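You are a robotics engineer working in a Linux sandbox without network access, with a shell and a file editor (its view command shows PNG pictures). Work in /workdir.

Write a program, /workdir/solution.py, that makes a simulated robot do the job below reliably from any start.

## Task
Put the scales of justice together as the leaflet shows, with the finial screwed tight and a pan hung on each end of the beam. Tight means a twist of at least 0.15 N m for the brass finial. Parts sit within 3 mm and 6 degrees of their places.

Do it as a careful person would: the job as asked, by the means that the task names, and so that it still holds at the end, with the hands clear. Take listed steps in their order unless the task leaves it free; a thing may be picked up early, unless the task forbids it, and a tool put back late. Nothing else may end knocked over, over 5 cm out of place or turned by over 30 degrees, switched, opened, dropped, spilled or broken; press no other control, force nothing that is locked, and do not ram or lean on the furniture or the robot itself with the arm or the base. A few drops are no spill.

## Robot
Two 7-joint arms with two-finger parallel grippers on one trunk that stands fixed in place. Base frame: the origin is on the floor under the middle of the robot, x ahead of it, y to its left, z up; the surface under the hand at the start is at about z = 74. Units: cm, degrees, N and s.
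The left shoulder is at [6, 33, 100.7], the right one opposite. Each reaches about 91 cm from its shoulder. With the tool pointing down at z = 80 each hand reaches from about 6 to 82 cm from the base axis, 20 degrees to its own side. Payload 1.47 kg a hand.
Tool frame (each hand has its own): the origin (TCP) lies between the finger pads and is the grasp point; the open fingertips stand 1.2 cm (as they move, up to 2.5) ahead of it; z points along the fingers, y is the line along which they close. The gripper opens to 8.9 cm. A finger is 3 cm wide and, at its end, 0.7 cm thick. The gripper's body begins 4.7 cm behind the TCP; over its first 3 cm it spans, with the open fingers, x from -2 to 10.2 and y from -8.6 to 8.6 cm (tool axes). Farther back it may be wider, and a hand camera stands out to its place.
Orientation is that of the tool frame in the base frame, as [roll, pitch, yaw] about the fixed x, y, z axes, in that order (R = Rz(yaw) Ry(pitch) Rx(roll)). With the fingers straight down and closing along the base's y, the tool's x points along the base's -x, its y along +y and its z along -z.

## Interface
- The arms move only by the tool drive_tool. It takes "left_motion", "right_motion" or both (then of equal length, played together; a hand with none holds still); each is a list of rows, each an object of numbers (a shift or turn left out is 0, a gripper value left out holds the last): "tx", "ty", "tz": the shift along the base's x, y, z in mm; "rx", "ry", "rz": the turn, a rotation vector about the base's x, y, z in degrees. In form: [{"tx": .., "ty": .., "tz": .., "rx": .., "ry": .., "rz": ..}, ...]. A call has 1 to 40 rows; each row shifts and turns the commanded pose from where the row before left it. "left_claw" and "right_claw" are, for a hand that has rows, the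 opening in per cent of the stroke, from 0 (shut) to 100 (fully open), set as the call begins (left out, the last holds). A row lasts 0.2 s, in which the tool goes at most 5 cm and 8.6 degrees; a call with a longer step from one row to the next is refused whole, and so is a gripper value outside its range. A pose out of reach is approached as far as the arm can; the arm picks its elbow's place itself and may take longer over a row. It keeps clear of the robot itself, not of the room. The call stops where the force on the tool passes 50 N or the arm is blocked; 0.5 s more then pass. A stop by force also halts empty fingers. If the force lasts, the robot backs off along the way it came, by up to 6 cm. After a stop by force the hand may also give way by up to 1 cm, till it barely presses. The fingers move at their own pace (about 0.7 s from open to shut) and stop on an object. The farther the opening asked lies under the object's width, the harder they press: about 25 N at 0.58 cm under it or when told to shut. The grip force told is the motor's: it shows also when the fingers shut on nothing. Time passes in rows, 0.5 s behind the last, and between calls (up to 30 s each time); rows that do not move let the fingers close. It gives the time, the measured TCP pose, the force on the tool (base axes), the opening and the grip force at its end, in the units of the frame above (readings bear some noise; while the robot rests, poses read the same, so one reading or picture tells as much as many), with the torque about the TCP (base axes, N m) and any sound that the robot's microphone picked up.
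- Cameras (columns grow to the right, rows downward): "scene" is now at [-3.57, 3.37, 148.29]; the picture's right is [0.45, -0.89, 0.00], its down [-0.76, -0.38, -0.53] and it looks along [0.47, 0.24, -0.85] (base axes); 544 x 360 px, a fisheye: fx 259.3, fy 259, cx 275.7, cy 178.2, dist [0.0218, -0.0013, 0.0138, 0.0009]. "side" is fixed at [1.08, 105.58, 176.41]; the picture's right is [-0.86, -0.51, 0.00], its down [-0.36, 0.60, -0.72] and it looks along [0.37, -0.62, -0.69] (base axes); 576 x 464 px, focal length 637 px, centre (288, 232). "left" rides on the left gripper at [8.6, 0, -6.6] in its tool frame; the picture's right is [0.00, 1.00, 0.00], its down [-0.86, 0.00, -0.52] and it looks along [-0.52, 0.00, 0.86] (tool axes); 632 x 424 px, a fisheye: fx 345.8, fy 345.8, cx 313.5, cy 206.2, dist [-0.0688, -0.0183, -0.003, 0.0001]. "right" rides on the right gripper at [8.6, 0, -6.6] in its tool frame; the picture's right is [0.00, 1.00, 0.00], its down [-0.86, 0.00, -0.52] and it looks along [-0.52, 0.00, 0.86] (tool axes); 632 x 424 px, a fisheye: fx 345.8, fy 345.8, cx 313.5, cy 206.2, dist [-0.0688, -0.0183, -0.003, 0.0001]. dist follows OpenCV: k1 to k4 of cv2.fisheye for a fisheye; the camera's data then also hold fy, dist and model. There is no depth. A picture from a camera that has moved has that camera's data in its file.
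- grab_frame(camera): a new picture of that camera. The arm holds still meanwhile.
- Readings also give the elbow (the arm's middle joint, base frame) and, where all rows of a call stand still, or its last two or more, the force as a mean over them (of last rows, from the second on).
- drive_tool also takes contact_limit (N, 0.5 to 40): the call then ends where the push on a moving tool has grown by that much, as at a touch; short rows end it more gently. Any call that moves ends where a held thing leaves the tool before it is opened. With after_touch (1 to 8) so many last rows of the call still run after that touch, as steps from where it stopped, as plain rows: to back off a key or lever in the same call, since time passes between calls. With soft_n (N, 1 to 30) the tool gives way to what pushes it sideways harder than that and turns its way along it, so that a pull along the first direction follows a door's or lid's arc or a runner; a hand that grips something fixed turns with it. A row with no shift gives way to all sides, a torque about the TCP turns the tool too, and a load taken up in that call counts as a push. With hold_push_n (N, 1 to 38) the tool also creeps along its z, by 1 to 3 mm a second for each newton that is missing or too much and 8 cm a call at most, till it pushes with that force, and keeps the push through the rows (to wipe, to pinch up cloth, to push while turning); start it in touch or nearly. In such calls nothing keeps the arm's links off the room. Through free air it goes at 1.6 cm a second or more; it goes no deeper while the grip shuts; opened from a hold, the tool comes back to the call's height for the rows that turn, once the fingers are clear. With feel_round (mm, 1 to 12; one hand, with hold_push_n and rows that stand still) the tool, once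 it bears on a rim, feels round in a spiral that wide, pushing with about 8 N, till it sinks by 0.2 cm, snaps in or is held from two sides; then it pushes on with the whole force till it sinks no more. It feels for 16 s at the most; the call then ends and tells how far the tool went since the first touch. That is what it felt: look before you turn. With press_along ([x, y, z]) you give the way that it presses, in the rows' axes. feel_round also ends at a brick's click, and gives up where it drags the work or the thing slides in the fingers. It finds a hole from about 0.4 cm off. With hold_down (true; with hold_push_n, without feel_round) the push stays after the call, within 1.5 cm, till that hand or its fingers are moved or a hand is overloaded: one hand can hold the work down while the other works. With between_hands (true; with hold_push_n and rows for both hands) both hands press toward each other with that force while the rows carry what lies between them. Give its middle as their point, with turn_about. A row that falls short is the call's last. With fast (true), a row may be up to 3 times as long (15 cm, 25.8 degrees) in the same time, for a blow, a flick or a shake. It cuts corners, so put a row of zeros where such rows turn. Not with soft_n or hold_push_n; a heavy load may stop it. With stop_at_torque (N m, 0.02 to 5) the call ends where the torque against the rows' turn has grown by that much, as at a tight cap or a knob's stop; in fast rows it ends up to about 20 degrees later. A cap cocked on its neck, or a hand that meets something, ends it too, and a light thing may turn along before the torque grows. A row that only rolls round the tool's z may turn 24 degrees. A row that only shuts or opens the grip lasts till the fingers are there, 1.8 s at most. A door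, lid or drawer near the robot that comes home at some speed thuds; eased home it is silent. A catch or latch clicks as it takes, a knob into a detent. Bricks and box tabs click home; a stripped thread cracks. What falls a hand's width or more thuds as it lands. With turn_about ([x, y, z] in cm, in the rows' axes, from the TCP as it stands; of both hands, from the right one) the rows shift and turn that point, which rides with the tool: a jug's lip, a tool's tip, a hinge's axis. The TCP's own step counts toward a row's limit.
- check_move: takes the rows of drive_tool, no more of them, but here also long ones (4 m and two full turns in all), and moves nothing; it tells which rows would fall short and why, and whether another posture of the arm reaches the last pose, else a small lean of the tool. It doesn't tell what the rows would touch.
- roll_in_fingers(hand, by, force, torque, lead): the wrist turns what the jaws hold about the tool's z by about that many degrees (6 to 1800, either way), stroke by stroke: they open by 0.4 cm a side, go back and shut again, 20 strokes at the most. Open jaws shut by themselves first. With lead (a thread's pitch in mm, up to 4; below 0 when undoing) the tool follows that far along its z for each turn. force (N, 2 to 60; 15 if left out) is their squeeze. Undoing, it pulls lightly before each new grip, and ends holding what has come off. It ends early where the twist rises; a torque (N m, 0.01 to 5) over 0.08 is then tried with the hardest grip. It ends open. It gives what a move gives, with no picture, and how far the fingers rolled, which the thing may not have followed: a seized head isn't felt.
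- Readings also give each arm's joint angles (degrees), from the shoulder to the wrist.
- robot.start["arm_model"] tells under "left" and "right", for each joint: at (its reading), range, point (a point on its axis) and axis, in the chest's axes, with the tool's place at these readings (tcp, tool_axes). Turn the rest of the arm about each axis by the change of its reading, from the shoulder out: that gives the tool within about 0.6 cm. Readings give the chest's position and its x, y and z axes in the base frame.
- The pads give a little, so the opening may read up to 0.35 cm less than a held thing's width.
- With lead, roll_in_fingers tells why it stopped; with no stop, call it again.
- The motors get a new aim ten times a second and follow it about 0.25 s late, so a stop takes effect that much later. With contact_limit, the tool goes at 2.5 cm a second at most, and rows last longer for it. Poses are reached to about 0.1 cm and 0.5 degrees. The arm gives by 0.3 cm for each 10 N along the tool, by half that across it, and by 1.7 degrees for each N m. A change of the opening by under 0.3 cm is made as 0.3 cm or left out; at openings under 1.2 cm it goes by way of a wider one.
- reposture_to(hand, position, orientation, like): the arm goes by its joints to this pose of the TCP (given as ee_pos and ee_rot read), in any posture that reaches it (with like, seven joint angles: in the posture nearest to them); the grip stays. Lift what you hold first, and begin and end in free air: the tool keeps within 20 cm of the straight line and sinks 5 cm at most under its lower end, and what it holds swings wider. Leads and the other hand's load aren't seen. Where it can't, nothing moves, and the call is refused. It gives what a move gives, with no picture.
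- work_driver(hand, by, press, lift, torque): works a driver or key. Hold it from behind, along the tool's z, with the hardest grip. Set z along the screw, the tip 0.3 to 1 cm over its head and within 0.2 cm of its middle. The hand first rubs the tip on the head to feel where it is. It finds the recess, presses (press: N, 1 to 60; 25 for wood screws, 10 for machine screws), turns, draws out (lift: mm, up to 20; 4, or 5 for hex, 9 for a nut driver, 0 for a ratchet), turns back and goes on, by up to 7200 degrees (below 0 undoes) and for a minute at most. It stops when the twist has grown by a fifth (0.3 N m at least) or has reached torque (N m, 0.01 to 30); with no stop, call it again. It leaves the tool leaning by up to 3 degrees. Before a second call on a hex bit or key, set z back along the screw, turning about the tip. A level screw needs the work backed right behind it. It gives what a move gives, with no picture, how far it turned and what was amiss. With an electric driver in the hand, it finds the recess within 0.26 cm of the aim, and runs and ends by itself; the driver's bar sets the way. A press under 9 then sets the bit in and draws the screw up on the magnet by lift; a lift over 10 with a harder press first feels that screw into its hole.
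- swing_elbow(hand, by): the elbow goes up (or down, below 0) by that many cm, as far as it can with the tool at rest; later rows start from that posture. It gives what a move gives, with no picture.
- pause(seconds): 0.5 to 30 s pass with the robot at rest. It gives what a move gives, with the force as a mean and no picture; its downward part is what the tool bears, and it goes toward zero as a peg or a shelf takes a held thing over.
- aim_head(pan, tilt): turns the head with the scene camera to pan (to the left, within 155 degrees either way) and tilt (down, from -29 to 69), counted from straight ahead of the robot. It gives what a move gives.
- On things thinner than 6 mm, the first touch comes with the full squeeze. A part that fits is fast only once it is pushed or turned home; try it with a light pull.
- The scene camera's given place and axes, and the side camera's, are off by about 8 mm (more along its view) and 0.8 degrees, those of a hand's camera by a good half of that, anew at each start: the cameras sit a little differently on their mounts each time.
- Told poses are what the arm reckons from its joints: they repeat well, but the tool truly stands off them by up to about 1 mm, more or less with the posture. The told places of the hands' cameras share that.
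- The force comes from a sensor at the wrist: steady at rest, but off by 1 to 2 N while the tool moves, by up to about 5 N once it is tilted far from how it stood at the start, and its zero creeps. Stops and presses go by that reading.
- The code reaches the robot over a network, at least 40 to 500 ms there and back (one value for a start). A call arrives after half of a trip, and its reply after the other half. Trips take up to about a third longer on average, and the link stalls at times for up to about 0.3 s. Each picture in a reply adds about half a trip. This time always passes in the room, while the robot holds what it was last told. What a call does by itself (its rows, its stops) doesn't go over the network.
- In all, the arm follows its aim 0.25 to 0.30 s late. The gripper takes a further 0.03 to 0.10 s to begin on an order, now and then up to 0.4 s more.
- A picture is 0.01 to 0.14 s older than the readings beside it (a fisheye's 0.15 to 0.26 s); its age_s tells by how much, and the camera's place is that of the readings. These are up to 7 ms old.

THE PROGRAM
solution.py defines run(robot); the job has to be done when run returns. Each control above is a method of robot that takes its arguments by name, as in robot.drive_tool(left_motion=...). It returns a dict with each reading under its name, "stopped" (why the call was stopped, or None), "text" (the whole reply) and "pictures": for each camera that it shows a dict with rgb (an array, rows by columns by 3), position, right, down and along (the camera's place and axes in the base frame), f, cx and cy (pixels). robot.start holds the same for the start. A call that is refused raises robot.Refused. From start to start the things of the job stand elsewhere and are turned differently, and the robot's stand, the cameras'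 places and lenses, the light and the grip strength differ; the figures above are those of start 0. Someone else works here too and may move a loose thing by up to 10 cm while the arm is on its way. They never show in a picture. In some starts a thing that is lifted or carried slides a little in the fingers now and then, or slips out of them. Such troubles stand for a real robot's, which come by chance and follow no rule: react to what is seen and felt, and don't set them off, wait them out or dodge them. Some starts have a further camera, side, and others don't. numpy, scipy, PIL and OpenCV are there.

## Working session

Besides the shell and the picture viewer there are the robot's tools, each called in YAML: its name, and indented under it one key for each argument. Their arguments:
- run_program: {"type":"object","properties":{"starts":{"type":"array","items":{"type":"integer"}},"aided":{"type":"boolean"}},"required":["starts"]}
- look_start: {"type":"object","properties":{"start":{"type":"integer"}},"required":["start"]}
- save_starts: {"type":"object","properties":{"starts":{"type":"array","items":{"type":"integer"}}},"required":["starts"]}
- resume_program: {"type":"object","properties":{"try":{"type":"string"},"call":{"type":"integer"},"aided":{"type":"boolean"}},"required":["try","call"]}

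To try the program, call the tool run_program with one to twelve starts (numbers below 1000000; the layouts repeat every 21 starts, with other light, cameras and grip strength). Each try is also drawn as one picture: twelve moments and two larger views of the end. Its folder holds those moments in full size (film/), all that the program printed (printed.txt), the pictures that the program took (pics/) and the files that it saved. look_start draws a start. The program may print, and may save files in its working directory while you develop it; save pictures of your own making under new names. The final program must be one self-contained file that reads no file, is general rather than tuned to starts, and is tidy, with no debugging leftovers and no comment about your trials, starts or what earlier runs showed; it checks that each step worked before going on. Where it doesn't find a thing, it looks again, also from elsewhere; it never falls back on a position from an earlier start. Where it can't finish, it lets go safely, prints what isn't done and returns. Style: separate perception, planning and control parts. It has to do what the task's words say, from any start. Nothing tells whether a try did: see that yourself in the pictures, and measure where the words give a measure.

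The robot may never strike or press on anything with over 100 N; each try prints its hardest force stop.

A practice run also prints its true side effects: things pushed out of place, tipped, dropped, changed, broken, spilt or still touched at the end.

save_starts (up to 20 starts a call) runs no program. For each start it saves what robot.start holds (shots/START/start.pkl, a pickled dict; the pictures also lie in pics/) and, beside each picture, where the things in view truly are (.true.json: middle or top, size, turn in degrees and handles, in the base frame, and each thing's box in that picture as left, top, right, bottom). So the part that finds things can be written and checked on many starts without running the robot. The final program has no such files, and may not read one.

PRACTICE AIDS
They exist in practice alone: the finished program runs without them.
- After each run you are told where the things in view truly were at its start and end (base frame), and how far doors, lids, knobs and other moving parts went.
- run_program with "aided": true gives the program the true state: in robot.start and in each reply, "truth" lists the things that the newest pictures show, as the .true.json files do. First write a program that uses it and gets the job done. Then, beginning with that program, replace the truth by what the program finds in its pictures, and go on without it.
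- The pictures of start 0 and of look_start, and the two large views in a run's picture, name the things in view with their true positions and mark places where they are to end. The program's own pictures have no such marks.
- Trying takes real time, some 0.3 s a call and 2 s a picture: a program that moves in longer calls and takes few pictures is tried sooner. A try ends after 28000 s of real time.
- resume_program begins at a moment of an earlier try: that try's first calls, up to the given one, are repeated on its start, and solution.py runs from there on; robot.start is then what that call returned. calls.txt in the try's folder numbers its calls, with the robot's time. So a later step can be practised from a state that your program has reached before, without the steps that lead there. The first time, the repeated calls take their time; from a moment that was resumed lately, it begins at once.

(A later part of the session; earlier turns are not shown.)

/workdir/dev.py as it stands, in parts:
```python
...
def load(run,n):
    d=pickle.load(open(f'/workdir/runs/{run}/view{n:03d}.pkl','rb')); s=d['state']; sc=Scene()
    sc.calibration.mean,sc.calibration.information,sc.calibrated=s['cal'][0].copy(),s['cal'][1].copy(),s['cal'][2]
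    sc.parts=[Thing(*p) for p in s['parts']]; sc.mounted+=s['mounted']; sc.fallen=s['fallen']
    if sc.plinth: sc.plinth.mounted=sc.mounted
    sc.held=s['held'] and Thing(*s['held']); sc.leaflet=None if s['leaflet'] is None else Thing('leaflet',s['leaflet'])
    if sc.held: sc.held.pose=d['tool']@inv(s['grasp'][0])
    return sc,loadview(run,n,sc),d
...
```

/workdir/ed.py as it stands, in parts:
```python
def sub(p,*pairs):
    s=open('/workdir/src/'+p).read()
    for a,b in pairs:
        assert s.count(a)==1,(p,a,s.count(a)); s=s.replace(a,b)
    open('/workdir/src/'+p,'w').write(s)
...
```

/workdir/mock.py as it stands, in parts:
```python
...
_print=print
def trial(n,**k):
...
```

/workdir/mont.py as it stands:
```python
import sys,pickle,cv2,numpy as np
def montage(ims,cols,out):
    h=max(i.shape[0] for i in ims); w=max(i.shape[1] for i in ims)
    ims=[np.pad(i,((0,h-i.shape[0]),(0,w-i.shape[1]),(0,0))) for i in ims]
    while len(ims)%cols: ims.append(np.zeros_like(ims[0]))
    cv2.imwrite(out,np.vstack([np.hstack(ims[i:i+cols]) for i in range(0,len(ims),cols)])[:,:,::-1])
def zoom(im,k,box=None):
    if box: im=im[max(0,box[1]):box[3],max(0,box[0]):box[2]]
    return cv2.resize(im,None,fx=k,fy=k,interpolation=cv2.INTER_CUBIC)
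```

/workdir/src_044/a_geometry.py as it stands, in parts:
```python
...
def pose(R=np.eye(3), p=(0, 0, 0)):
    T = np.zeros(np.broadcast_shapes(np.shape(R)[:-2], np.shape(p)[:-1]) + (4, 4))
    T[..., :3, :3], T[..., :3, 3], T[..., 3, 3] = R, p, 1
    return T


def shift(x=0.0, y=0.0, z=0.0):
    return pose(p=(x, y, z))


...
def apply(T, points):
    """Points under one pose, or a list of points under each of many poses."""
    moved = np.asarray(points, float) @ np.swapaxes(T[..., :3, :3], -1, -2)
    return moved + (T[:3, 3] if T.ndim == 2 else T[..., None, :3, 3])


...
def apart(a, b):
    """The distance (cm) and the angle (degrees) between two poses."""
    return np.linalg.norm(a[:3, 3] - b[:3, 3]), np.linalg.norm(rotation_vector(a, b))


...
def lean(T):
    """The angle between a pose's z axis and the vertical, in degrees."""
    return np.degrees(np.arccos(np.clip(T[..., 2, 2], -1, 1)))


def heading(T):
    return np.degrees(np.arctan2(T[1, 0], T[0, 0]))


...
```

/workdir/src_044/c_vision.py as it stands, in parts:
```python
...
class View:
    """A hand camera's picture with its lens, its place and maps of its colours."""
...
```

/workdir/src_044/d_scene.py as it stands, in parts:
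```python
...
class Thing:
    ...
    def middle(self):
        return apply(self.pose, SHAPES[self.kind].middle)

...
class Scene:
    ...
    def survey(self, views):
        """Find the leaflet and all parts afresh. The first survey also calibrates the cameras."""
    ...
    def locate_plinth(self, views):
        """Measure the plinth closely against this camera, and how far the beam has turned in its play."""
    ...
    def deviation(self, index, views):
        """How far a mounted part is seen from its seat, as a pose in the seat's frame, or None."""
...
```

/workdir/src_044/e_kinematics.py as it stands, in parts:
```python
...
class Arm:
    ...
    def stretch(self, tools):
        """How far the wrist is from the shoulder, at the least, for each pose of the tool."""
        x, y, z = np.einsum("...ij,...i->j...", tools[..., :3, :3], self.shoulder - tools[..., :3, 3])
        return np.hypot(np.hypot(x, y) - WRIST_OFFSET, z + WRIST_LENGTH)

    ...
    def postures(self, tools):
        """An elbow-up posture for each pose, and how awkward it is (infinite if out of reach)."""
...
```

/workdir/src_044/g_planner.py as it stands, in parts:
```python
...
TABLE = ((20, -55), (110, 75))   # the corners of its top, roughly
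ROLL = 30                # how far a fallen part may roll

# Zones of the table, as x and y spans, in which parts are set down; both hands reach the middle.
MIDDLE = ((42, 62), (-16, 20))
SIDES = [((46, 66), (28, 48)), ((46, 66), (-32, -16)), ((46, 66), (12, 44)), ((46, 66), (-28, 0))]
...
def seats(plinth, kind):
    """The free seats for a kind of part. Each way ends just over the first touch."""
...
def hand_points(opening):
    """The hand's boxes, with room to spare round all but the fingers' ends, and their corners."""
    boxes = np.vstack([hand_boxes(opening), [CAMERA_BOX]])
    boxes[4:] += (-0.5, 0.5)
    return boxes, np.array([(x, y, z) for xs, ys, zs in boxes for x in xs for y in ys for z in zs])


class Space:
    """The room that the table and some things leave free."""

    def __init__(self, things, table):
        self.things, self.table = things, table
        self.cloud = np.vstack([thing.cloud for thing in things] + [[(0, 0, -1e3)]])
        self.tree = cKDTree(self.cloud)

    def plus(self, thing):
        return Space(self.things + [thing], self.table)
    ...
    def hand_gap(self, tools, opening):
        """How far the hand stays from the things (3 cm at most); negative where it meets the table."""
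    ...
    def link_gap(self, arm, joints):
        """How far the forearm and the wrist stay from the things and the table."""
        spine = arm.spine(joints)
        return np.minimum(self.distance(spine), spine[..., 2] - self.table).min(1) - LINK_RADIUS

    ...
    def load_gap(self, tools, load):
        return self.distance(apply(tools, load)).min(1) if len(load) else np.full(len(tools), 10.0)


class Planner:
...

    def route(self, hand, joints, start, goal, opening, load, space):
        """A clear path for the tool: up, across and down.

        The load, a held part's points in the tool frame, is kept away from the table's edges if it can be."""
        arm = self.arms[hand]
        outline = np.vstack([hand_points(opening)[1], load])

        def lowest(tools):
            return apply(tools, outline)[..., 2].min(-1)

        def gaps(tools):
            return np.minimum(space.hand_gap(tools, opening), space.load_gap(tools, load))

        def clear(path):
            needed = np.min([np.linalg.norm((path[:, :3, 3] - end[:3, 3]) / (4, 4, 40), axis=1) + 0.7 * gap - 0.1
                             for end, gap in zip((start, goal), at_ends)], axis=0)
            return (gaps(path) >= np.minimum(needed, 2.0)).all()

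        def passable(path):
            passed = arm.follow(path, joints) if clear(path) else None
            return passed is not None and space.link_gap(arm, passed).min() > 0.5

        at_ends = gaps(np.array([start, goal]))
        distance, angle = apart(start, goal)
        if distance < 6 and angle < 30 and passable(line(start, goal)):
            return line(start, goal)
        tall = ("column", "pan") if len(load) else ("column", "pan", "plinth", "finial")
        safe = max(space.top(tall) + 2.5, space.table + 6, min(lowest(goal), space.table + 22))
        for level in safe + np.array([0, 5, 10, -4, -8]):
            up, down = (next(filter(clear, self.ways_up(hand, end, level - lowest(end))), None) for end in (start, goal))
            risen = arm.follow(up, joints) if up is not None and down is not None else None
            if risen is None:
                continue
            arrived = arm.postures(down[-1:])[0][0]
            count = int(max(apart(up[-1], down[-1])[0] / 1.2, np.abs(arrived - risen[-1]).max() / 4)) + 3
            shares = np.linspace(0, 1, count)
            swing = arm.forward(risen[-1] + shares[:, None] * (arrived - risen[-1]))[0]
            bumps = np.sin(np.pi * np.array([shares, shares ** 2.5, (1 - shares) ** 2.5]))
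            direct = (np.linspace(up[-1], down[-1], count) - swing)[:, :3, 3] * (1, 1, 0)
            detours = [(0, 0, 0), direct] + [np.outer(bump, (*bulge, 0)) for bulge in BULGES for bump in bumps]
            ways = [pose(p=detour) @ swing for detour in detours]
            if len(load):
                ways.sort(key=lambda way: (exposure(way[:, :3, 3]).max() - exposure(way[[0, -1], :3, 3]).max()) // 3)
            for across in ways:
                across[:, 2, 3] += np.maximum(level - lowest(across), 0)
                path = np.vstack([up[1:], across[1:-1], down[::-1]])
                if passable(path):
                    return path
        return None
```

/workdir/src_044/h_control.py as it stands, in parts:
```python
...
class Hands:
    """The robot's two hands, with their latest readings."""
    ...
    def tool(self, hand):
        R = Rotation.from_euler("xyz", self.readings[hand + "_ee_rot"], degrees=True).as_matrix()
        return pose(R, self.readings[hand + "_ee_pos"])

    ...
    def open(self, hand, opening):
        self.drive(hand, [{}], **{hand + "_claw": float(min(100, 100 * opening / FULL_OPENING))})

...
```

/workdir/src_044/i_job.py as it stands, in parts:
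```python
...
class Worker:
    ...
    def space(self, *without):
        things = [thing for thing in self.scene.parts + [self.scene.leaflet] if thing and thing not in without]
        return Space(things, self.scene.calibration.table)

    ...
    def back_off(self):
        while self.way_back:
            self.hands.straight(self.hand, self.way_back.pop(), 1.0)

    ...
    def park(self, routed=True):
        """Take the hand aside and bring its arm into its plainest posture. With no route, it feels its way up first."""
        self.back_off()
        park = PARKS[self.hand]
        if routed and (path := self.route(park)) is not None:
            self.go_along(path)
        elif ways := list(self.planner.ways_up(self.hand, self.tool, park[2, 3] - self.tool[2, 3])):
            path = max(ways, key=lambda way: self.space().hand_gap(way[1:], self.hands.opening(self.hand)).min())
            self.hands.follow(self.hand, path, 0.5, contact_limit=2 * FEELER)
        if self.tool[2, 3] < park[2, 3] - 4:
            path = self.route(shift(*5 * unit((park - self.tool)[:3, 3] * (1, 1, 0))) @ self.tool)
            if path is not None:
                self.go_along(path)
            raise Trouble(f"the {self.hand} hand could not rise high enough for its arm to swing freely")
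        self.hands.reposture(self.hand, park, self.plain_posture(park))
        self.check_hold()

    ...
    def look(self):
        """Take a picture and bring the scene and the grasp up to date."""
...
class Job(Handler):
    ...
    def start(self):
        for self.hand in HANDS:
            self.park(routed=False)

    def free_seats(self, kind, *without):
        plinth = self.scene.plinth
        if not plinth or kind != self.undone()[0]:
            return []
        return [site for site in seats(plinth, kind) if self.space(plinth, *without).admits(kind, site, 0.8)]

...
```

```bash
cd /workdir && cat > raw.py <<'EOF'
import os; os.environ['OMP_NUM_THREADS']='1'
exec(open('/workdir/dev.py').read())
st=pickle.load(open('shots/91/start.pkl','rb'))
class R: start=st
H=Hands(R); job=Job(R); sc=job.scene
mount={h:inv(H.tool(h))@View(h,st['pictures'][h],sc.calibration,np.eye(4),8.9).told for h in HANDS}
def V(n,opening=8.88):
    f=glob.glob(f'runs/{RUN}/pics/{n:03d}_*.png')[0]; h=f[:-4].split('_')[-1]
    p=json.load(open(f[:-3]+'json')); p['rgb']=cv2.imread(f)[:,:,::-1].copy()
    v=View(h,p,sc.calibration,np.eye(4),opening)
    return View(h,p,sc.calibration,v.told@inv(mount[h]),opening)
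def show(): print([(p.kind,p.middle.round(2),round(p.fit,2),p.perched,round(lean(p.pose))) for p in sc.parts],sc.missing,flush=True)
def P(T): return T is not None and '%s yaw %.1f lean %.1f'%(T[:3,3],heading(T),lean(T))
EOF
cat > t.py <<'EOF'
exec(open('raw.py').read()); RUN='044_start132'
sc.survey([V(n) for n in (10,13,18,25,29,33)]); show(); print(sc.calibration.mean)
pl=sc.plinth
for k in ('column','beam','finial','pan','pan'): sc.mounted.append((k,inv(pl.pose)@seats(pl,k)[0].pose))
sc.mounted[2]='finial',shift(z=FINIAL_SEAT); sc.parts=[pl]
ims=[]
for ns in ((211,),(217,),(205,208,211),(208,211,217,221),(279,282,285)):
    views=[V(n) for n in ns]; sc.locate_plinth(views); print(ns,P(pl.pose),pl.rise)
    for i in (3,4): print('  ',(pl.pose@sc.mounted[i][1])[:3,3],P(sc.deviation(i,views)))
for n in (179,183,186,189,194,200,205,208,211,217,221,227):
    im=V(n).rgb.copy(); cv2.putText(im,str(n),(10,25),0,0.8,(255,255,0),2); ims.append(cv2.resize(im,None,fx=.7,fy=.7))
montage(ims,3,'m119.png')
EOF
python t.py
```

```text
[('plinth', array([65.47, 21.28, 82.17]), np.float64(0.83), False, 0), ('pan', array([61.61, -3.32, 78.27]), np.float64(0.9), False, 0), ('pan', array([57.04, 37.08, 78.27]), np.float64(0.87), False, 0), ('beam', array([71.34, -4.09, 75.21]), np.float64(0.76), False, 0), ('column', array([46.28, 24.48, 79.47]), np.float64(0.9), False, 0), ('finial', array([79.98, 13.82, 75.19]), np.float64(0.86), False, 90)] []
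[-0.007 -0.095  0.028  0.001 -0.005 -0.006 -0.273 -0.004 -1.385  0.005  0.001  0.    73.968]
(211,) [65.3   21.286 73.968] yaw 158.5 lean 0.0 0.054791476139669726
   [57.392 24.403 81.418] [ 0.006  0.039 -0.07 ] yaw 1.1 lean 0.3
   [73.208 18.169 81.418] [-0.014 -0.24   0.968] yaw 1.2 lean 2.5
(217,) [65.364 21.296 73.968] yaw 158.7 lean 0.0 0.05138650708792625
   [57.446 24.388 81.418] [ 0.019  0.026 -0.13 ] yaw 0.8 lean 0.2
   [73.282 18.204 81.418] [ 0.003 -0.073  0.303] yaw 7.1 lean 0.4
(205, 208, 211) [65.301 21.3   73.968] yaw 158.4 lean 0.0 0.07851121461993671
   [57.395 24.422 81.418] [ 0.032  0.076 -0.098] yaw 1.0 lean 0.3
   [73.207 18.177 81.418] False
(208, 211, 217, 221) [65.374 21.274 73.968] yaw 158.5 lean 0.0 0.08416569762297854
   [57.465 24.389 81.418] [-0.011  0.043 -0.031] yaw -0.6 lean 0.1
   [73.282 18.159 81.418] [-0.081 -0.119  0.347] yaw 4.0 lean 0.5
(279, 282, 285) [65.461 21.28  73.968] yaw 158.8 lean 0.0 0.011091130281101869
   [57.538 24.357 81.418] [-0.052 -0.019  0.09 ] yaw -0.8 lean 0.3
   [73.384 18.202 81.418] [0.047 0.011 0.02 ] yaw -0.3 lean 0.2
```

View /workdir/m119.png

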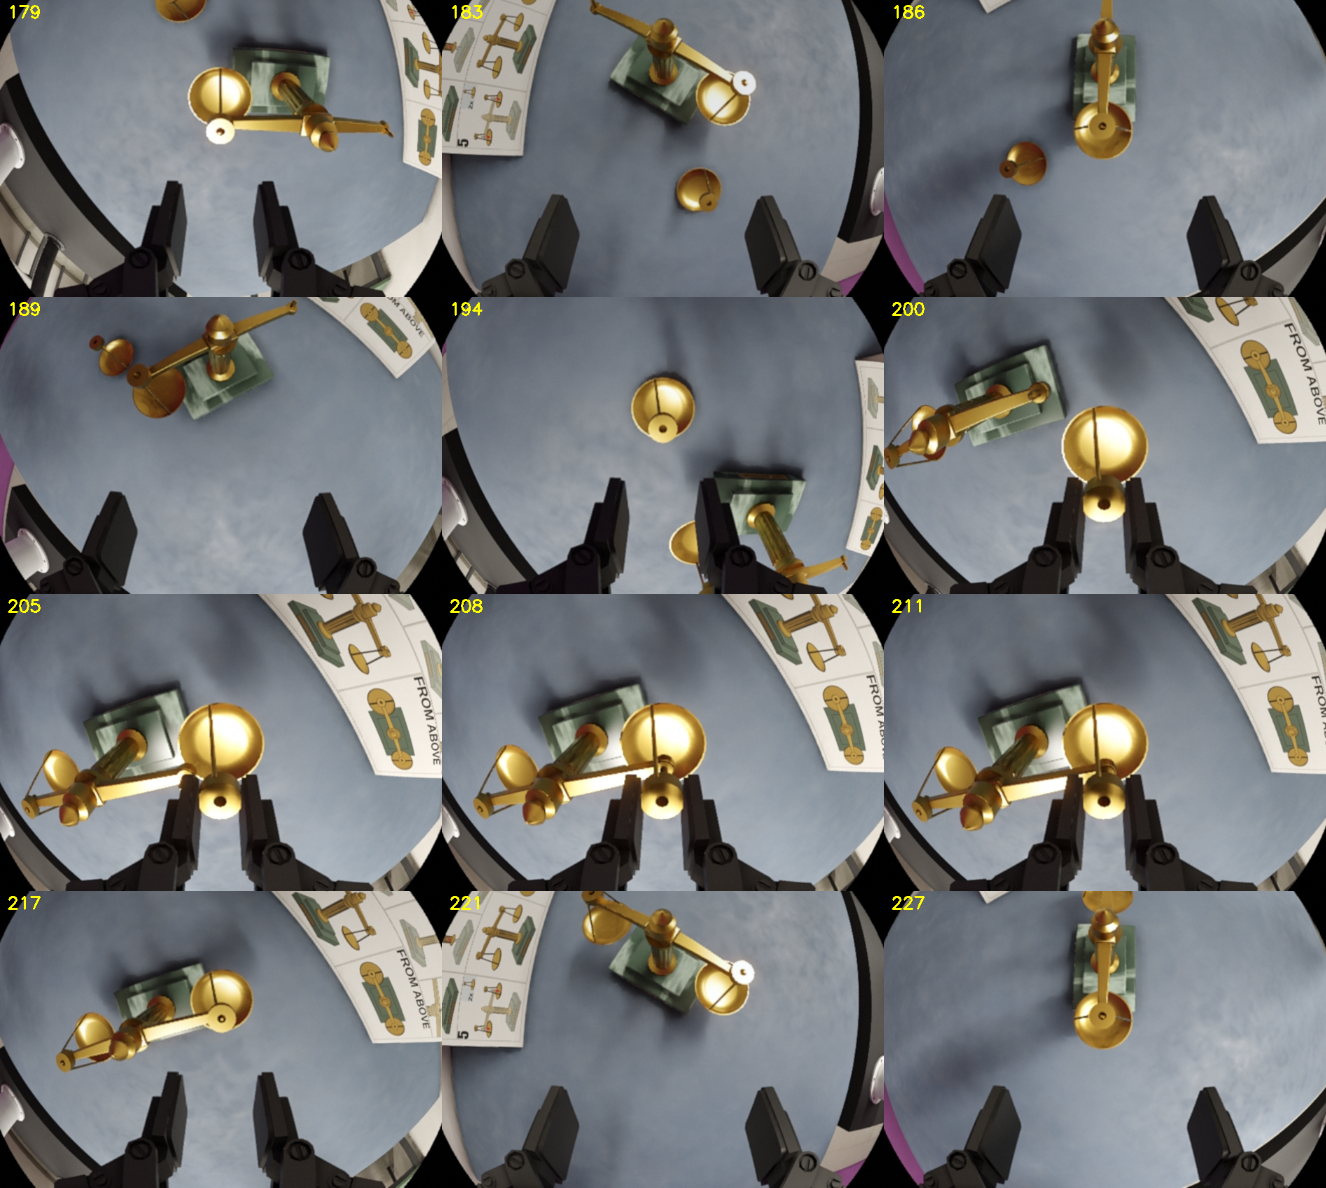

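```bash
cd /workdir && awk '$2>760' runs/044_start127/calls.txt | grep -v pause | awk '{printf "%s:%s:%s ",$1,$2,substr($4,1,5)}'; echo; ls runs/044_start127/pics | grep png | tail -36 | tr '\n' ' '
```

```text
257:760.4:drive 258:763.1:drive 260:764.3:grab_ 261:777.6:drive 262:778.7:repos 263:780.0:drive 264:785.6:drive 266:786.9:grab_ 267:788.4:drive 268:792.4:drive 269:793.5:drive 270:801.1:drive 271:807.0:drive 272:808.6:repos 273:810.1:drive 274:814.2:drive 276:815.5:grab_ 277:818.8:drive 279:820.0:grab_ 280:826.4:drive 282:827.6:grab_ 283:832.1:drive 284:833.8:repos 285:834.9:drive 286:837.3:drive 288:838.5:grab_ 289:842.6:drive 291:843.9:grab_ 292:850.2:drive 294:851.5:grab_ 295:870.0:drive 296:871.4:repos 297:872.7:drive 298:879.5:drive 300:880.7:grab_ 301:882.2:drive 302:886.1:drive 303:887.4:drive 304:894.5:drive 306:895.7:grab_ 307:910.5:drive 308:922.8:drive 309:931.9:drive 310:938.8:drive 311:945.0:drive 312:947.4:repos 313:948.9:drive 314:953.1:drive 316:954.3:grab_ 317:957.8:drive 319:959.0:grab_ 320:965.3:drive 322:966.6:grab_ 323:971.1:drive 324:972.8:repos 325:975.1:drive 327:976.4:grab_ 328:980.5:drive 330:981.7:grab_ 331:988.0:drive 333:989.3:grab_ 334:998.5:drive 335:1002.3:drive 337:1003.6:grab_ 338:1005.0:drive 339:1009.1:drive 340:1010.2:drive 341:1013.4:drive 343:1014.7:grab_ 344:1018.6:drive 346:1019.8:grab_ 347:1023.2:drive 349:1024.4:grab_ 350:1027.0:drive 352:1028.2:grab_ 353:1030.2:drive 354:1032.9:drive 355:1034.0:drive 356:1036.9:drive 358:1038.2:grab_ 359:1040.2:drive 360:1044.5:drive 362:1045.7:grab_ 363:1048.8:drive 365:1050.1:grab_ 366:1053.4:drive 368:1054.7:grab_ 369:1058.7:drive 370:1060.3:repos 371:1064.5:drive 373:1065.8:grab_ 374:1072.1:drive 375:1073.0:repos 
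249_left.png 256_left.png 259_left.png 268_left.png 271_left.png 274_left.png 280_right.png 283_right.png 287_right.png 294_left.png 303_left.png 310_right.png 320_right.png 323_right.png 327_right.png 333_left.png 336_left.png 339_left.png 346_right.png 352_right.png 363_right.png 366_right.png 369_right.png 375_left.png 378_left.png 381_left.png 385_left.png 391_left.png 394_left.png 398_left.png 401_left.png 407_left.png 411_left.png 414_left.png 417_left.png 422_left.png 
```

```bash
cd /workdir && cat > solution.py <<'EOF'
def run(robot):
    print(robot.start["text"][:1800])
    robot.grab_frame(camera="right")
    robot.grab_frame(camera="scene")
EOF
```

```text
(no output)
```

resume_program:
  try: "044_start127"
  call: 308
  aided: true

```text
start 127: the program ran to its end; ended at 923 s after 2 calls; force stops 0; side effects: sj pan1 is still touched; picture: runs/046_start127/film.png
truly, at the start (base frame, cm): marble plinth middle [59.0, 25.1, 82.2], turned 112.0 degrees; reeded column middle [57.7, 39.0, 79.5], turned 55.0 degrees; balance beam middle [57.7, -1.6, 75.2], turned 73.0 degrees; hanging pan middle [42.3, 24.2, 78.3], turned -116.0 degrees; hanging pan middle [73.9, 27.4, 78.3], turned -65.0 degrees; brass finial middle [69.0, 59.1, 75.2], turned 104.0 degrees
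truly, at the end (base frame, cm): marble plinth middle [59.0, 25.1, 82.2], turned 112.0 degrees; reeded column middle [59.1, 25.2, 82.5], turned -13.0 degrees; balance beam middle [59.1, 25.1, 89.2], turned -69.0 degrees; hanging pan middle [55.9, 33.0, 85.8], turned -69.0 degrees; hanging pan middle [62.1, -4.0, 78.3], turned -112.0 degrees; brass finial middle [59.0, 25.1, 90.9], turned -88.0 degrees; leaflet middle [93.6, 11.5, 87.3], turned -90.0 degrees
time_s: 922.8
left_ee_pos: [43.94, 52.01, 108.03]
left_ee_rot: [179.8, -0.1, -0.1]
left_contact_force: [0.0, 0.5, -0.6]
left_wrist_torque: [-0.08, -0.02, 0.01]
left_grip_width: 8.84
left_gripper_force: 0.1
left_joint angles: [-26.6, -10.4, 0.0, 109.6, 0.2, 80.9, -26.8]
left_elbow: [5.91, 32.89, 130.49]
right_ee_pos: [61.03, -2.53, 84.91]
right_ee_rot: [-178.7, -66.0, -53.7]
right_contact_force: [-5.2, -0.6, 20.4]
right_wrist_torque: [-0.32, -0.14, -0.02]
right_grip_width: 2.04
right_gripper_force: 27.7
right_joint angles: [92.0, 83.7, -74.8, 82.6, 11.4, 60.4, 93.7]
right_elbow: [10.01, -3.6, 102.49]
right joints allow a turn about the tool's z of: [100.0, -300.0]
chest position: [-0.06, -0.0, 100.69]
chest axes: [[1.0, 0.0, 0.0006], [0.0, 1.0, 0.0], [-0.0006, 0.0, 1.0]]
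head pan, tilt: [2.7, 30.3]
```

```bash
cd /workdir && cp solution_044.py solution.py; ls runs/046_start127/pics | grep png; cat > t.py <<'EOF'
exec(open('raw.py').read()); RUN='044_start127'
ims=[]
for n in (346,352):
    v=V(n); im=v.rgb.copy(); cv2.putText(im,str(n),(10,25),0,0.8,(255,255,0),2); ims.append(im); print(n,v.tool)
for f in sorted(glob.glob('runs/046_start127/pics/*.png'))[-2:]: ims.append(cv2.imread(f)[:,:,::-1])
montage(ims,2,'m119.png')
EOF
python t.py;  ls runs/044_start127/pics | grep png | head -12 | tr '\n' ' '
```

```text
357_right.png
358_scene.png
346 [[-0.827  0.191  0.529 40.646]
 [ 0.155  0.982 -0.112 -0.599]
 [-0.541 -0.01  -0.841 83.788]
 [ 0.     0.     0.     1.   ]]
352 [[-0.095  0.939 -0.332 62.626]
 [ 0.263  0.345  0.901 -5.614]
 [ 0.96  -0.002 -0.279 84.022]
 [ 0.     0.     0.     1.   ]]
000_left.png 000_right.png 000_scene.png 000_side.png 009_right.png 013_right.png 017_right.png 024_left.png 028_left.png 032_left.png 037_left.png 046_left.png 
```

View /workdir/m119.png

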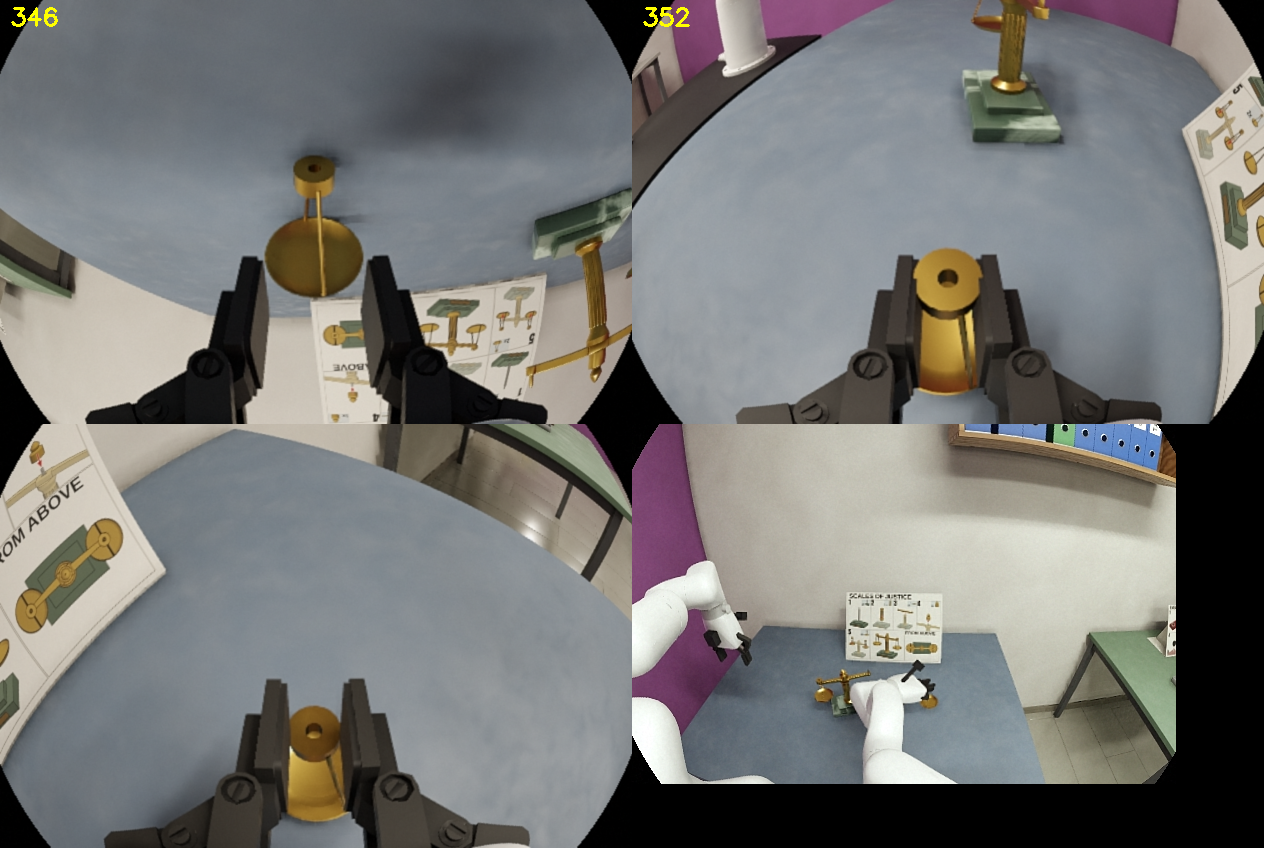

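```bash
cd /workdir && cat > t.py <<'EOF'
from ed import sub
sub('i_job.py',('''        self.back_off()
        sites = self.free_seats(held.kind) if to_seat''','''        self.back_off()
        self.look()
        sites = self.free_seats(held.kind) if to_seat'''))
sub('g_planner.py',('''ROLL = 30                # how far a fallen part may roll
''','''ROLL = 30                # how far a fallen part may roll
SKIM = 4.0               # how high over the bare table a part is carried
BERTH = 6.0              # how far it then stays from other things
'''),('''class Space:
''','''def lowest(tools, opening, load):
    """The height of the lowest point of the hand and its load, for each pose of the tool."""
    return apply(tools, np.vstack([hand_points(opening)[1], load]))[..., 2].min(-1)


class Space:
'''),('''    def route(self, hand, joints, start, goal, opening, load, space):
''','''    def skimming(self, hand, path, opening, load, space):
        """A path let down wherever there is ample room, so that a part that slips does not fall far."""
        arm, heights = self.arms[hand], lowest(path, opening, load)
        needed = heights.copy()
        for level in np.arange(space.table + SKIM, heights.max(), 2.0)[::-1]:
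            index = 1 + np.flatnonzero((needed[1:-1] > level) & (needed[1:-1] < level + 2.01))
            if len(index):
                tools = pose(p=np.outer(level - heights[index], Z)) @ path[index]
                roomy = ((space.hand_gap(tools, opening) >= 3) & (space.load_gap(tools, load) > BERTH)
                         & (space.link_gap(arm, arm.postures(tools)[0]) > 4) & (arm.stretch(tools) < LONGEST_STRETCH))
                needed[index[roomy]] = level
        run = np.cumsum([0] + [max(np.linalg.norm((b - a)[:2, 3]), apart(a, b)[1] / 5) for a, b in zip(path, path[1:])])
        ramps = (needed - 3 * np.maximum(np.abs(run[:, None] - run) - 1.5, 0)).max(1)
        path = pose(p=np.outer(np.minimum(ramps - heights, 0), Z)) @ path
        return np.vstack([path[:1], *map(line, path, path[1:])])

    def route(self, hand, joints, start, goal, opening, load, space):
'''),('''is kept away from the table's edges if it can be."""
        arm = self.arms[hand]
        outline = np.vstack([hand_points(opening)[1], load])

        def lowest(tools):
            return apply(tools, outline)[..., 2].min(-1)
''','''is kept low and away from the table's edges if it can be."""
        arm = self.arms[hand]

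        def height(tools):
            return lowest(tools, opening, load)
'''),('min(lowest(goal), space','min(height(goal), space'),('level - lowest(end)','level - height(end)'),('level - lowest(across)','level - height(across)'),
('''                if passable(path):
                    return path
''','''                if passable(path):
                    return low if len(load) and passable(low := self.skimming(hand, path, opening, load, space)) else path
'''))
EOF
python t.py; ./build.sh log.py; awk 'length>124{print FILENAME":"FNR": "length}' src/*.py
cat > t2.py <<'EOF'
exec(open('/workdir/mock.py').read().split("if __name__")[0])
_r=Planner.route
def r(s,hand,joints,start,goal,opening,load,space):
    t=time.time(); p=_r(s,hand,joints,start,goal,opening,load,space)
    if len(load) and p is not None:
        h=lowest(p,opening,load)-74; d=np.r_[0,np.cumsum(np.linalg.norm(np.diff(p[:,:2,3],axis=0),axis=1))]
        _print('  %.1fs n%d xy %.0f'%(time.time()-t,len(load),d[-1]),np.interp(np.arange(0.2,d[-1],2),d,h).round().astype(int))
    return p
Planner.route=r
for n in eval(sys.argv[1]): trial(n)
EOF
(python t2.py "[0,2,4,6]" > mk1.txt 2>&1 &); python t2.py "[1,3,5,7]" > mk2.txt 2>&1; sleep 5; cat mk1.txt mk2.txt
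```

```text
  0.3s n427 xy 15 [ 6  8 13 18 18 18 18 18]
  0.7s n380 xy 20 [ 5  9 15 18 18 18 19 20 19 19 18]
  0.4s n142 xy 34 [10 12 12 12 12 12 12  9  9 12 12 11  6  4  4  4  4]
  0.6s n142 xy 25 [ 4  4  4  7 11 12 12 13 18 18 18 18 18]
  0.5s n406 xy 37 [ 4  4  4  4  4  4  7  8  8  8  8  8 11 11 11 11 11 11 11]
  2.2s n406 xy 79 [ 4  4  4  4  4  4  4  4  4  4  4  4  6 10 10 10 10 10 10 10 10 10 10  7  4  4  4  4  4  4  4  5  7  8 10 10 10 10 10 10]
0 {} 34s picks 6 | The scales are put together.
  0.6s n427 xy 65 [ 6  6  6 11 14 16 16 16 16 16 16 14 15 16 16 16 14 13  9  5  4  4  7  8  8  8  8 13 18 19 19 19 18]
  0.3s n380 xy 23 [ 4  4  4  5  9 14 18 19 20 19 19 19]
  0.4s n142 xy 22 [ 7  9 12 14 14 14 17 18 18 18 18]
  0.7s n406 xy 52 [ 4  4  7 10 10 10  8  5  4  4  4  4  4  4  4  4  4  4  4  6  9 12 12 12 12 11]
  0.3s n406 xy 33 [ 4  4  4  4  4  4  4  4  4  4  4  4  4  6  8 10 10]
2 {} 28s picks 5 | The scales are put together.
  0.4s n427 xy 20 [ 6  6  6  8 12 18 18 18 18 18]
  0.4s n380 xy 20 [ 6  6  5  7 14 17 18 18 18 18]
  0.8s n142 xy 63 [ 4  4  5  6  6  4  4  4  4  4  4  4  7  8 11 11 11 11 11 11 11 11 11 10  8  6  4  4  4  4  4  4]
  0.3s n142 xy 38 [ 4  8 14 16 16 16 16 16 16 16 16 18 18 18 18 18 18 18 18]
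  0.3s n406 xy 14 [ 4  4  4  4  7 10 11]
  0.6s n406 xy 27 [ 4  4  4  7  8  8  9 12 12 12 11 11 11 10]
4 {} 30s picks 6 | The scales are put together.
  0.3s n142 xy 41 [ 4  4  6  8 10 10 10 10 12 14 14 14 14 14 14 10  5  4  4  4  4]
  0.3s n427 xy 19 [ 4  4  6  8 13 18 20 20 19 19]
  0.4s n380 xy 27 [ 8  8  8  8 12 16 18 18 18 18 18 18 18 18]
  0.6s n142 xy 30 [ 4  4  4  4  8 13 14 14 13 18 18 18 18 18 18]
  0.5s n406 xy 33 [ 4  4  4  4  4  4  4  4  4  6  8 12 12 12 12 12 11]
  2.9s n406 xy 32 [12 16 20 20 21 21 21 21 21 21 21 21 20 20 17 13]
6 {} 35s picks 6 | The scales are put together.
  0.3s n427 xy 14 [ 8 11 17 18 18 18 18]
  0.6s n380 xy 27 [ 4  4  4  4  4  4  9 14 16 18 18 18 18 18]
  2.3s n142 xy 69 [ 4  4  4  4  4  4  4  4  4  4  7 12 14 15 16 16 16 16 14 17 17 17 17 17 17 16 16 15  9  4  4  4  4  4  4]
  0.4s n142 xy 25 [ 4  4  4  4  5 10 14 18 18 18 18 18 18]
  0.3s n406 xy 18 [ 6  8  8  9 12 12 12 12 11 11]
  0.2s n406 xy 19 [ 4  6  7  8 10 10 10 10 10 10]
1 {} 39s picks 6 | The scales are put together.
  0.4s n427 xy 29 [ 4  4  4  4  4  4  4  4  9 15 20 20 20 19 19]
  0.3s n380 xy 37 [12 14 15 16 16 16 16 16 16 14 13  9 14 16 19 19 19 19 19]
  0.3s n142 xy 44 [4 4 4 4 4 4 4 4 4 4 4 5 6 6 7 8 8 8 8 5 4 7]
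  0.3s n142 xy 42 [ 4  4  6  9 12 14 14 14 14 14 12 16 18 19 19 19 19 20 20 20 19]
  0.6s n406 xy 34 [11 11 11 11 11 11 11 11 11 11 11 11 11 11 11 11 11]
  0.5s n406 xy 38 [ 4  4  4  4  4  4  4  4  4  4  4  4  4  4  4  8 11 11 10]
3 {} 31s picks 6 | The scales are put together.
  0.3s n427 xy 12 [ 9 15 18 18 18 18 18]
  0.5s n380 xy 26 [ 4  4  4  4  4  6 10 15 18 18 18 18 18]
  0.3s n142 xy 22 [10 10 12 12 12 18 18 18 18 18 18]
  0.3s n406 xy 12 [ 6  6  9 12 12 11 11]
  0.3s n406 xy 33 [ 4  4  4  4  4  4  4  4  4  4  4  4  4  4  5 10 10]
5 {} 39s picks 6 | The scales are put together.
  0.4s n427 xy 24 [ 4  4  4  4  5  8 10 16 18 18 18 18]
  0.5s n380 xy 23 [ 4  5 11 17 19 19 19 19 19 19 19 19]
  0.4s n142 xy 38 [ 4  4  4  4  4  4  4  4  6 10 13 18 18 18 18 18 18 18 18]
  0.2s n406 xy 20 [ 4  4  4  4  4  4  4  5 10 11]
  0.2s n406 xy 20 [ 4  4  5  6  6 10 11 11 11 11]
7 {} 23s picks 6 | The scales are put together.
```

```bash
cd /workdir && cat > t3.py <<'EOF'
import glob,pickle,numpy as np
n=0; carries=0
for d in sorted(glob.glob('runs/0[2-4]*_start*')):
    fs=sorted(glob.glob(d+'/view*.pkl'))
    if not fs: continue
    last=None; ok=False
    for f in fs:
        v=pickle.load(open(f,'rb'))
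        t=[t for t in v['truth'] or [] if 'plinth' in t['name']]
        if not t: continue
        ok=True
        c=np.array(t[0]['centre']); s=v['state']
        known=[p for p in s['parts'] if p[0]=='plinth']
        if last is not None and np.linalg.norm(c-last)>2.5 and known and np.linalg.norm(known[0][1][:2,3]-c[:2])>2:
            print(d,f[-7:-4],'plinth moved',(c-last).round(1),'held',s['held'] and s['held'][0],'tool-plinth',(v['tool'][:3,3]-last).round())
        last=c
    n+=ok
print(n)
EOF
python t3.py
```

```text
runs/022_start28 007 plinth moved [-5.1 -5.9  0. ] held None tool-plinth [-3. -0. 13.]
runs/024_start39 155 plinth moved [ 7.9 11.8 -5.2] held None tool-plinth [-21. -16.  10.]
runs/025_start47 007 plinth moved [1.2 7.7 0. ] held None tool-plinth [-3. -0. 13.]
runs/026_start58 020 plinth moved [-8.9  4.5  0. ] held None tool-plinth [ 0. 16. 11.]
runs/027_start64 007 plinth moved [-5.5 -7.5  0. ] held None tool-plinth [-1. 14. 11.]
runs/027_start70 007 plinth moved [2.6 4.3 0. ] held None tool-plinth [-3. -0. 13.]
runs/030_start81 007 plinth moved [-7. -5.  0.] held None tool-plinth [ 0.  3. 13.]
runs/039_start101 007 plinth moved [-4.  -3.8  0. ] held None tool-plinth [-12.   7.  11.]
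94
```

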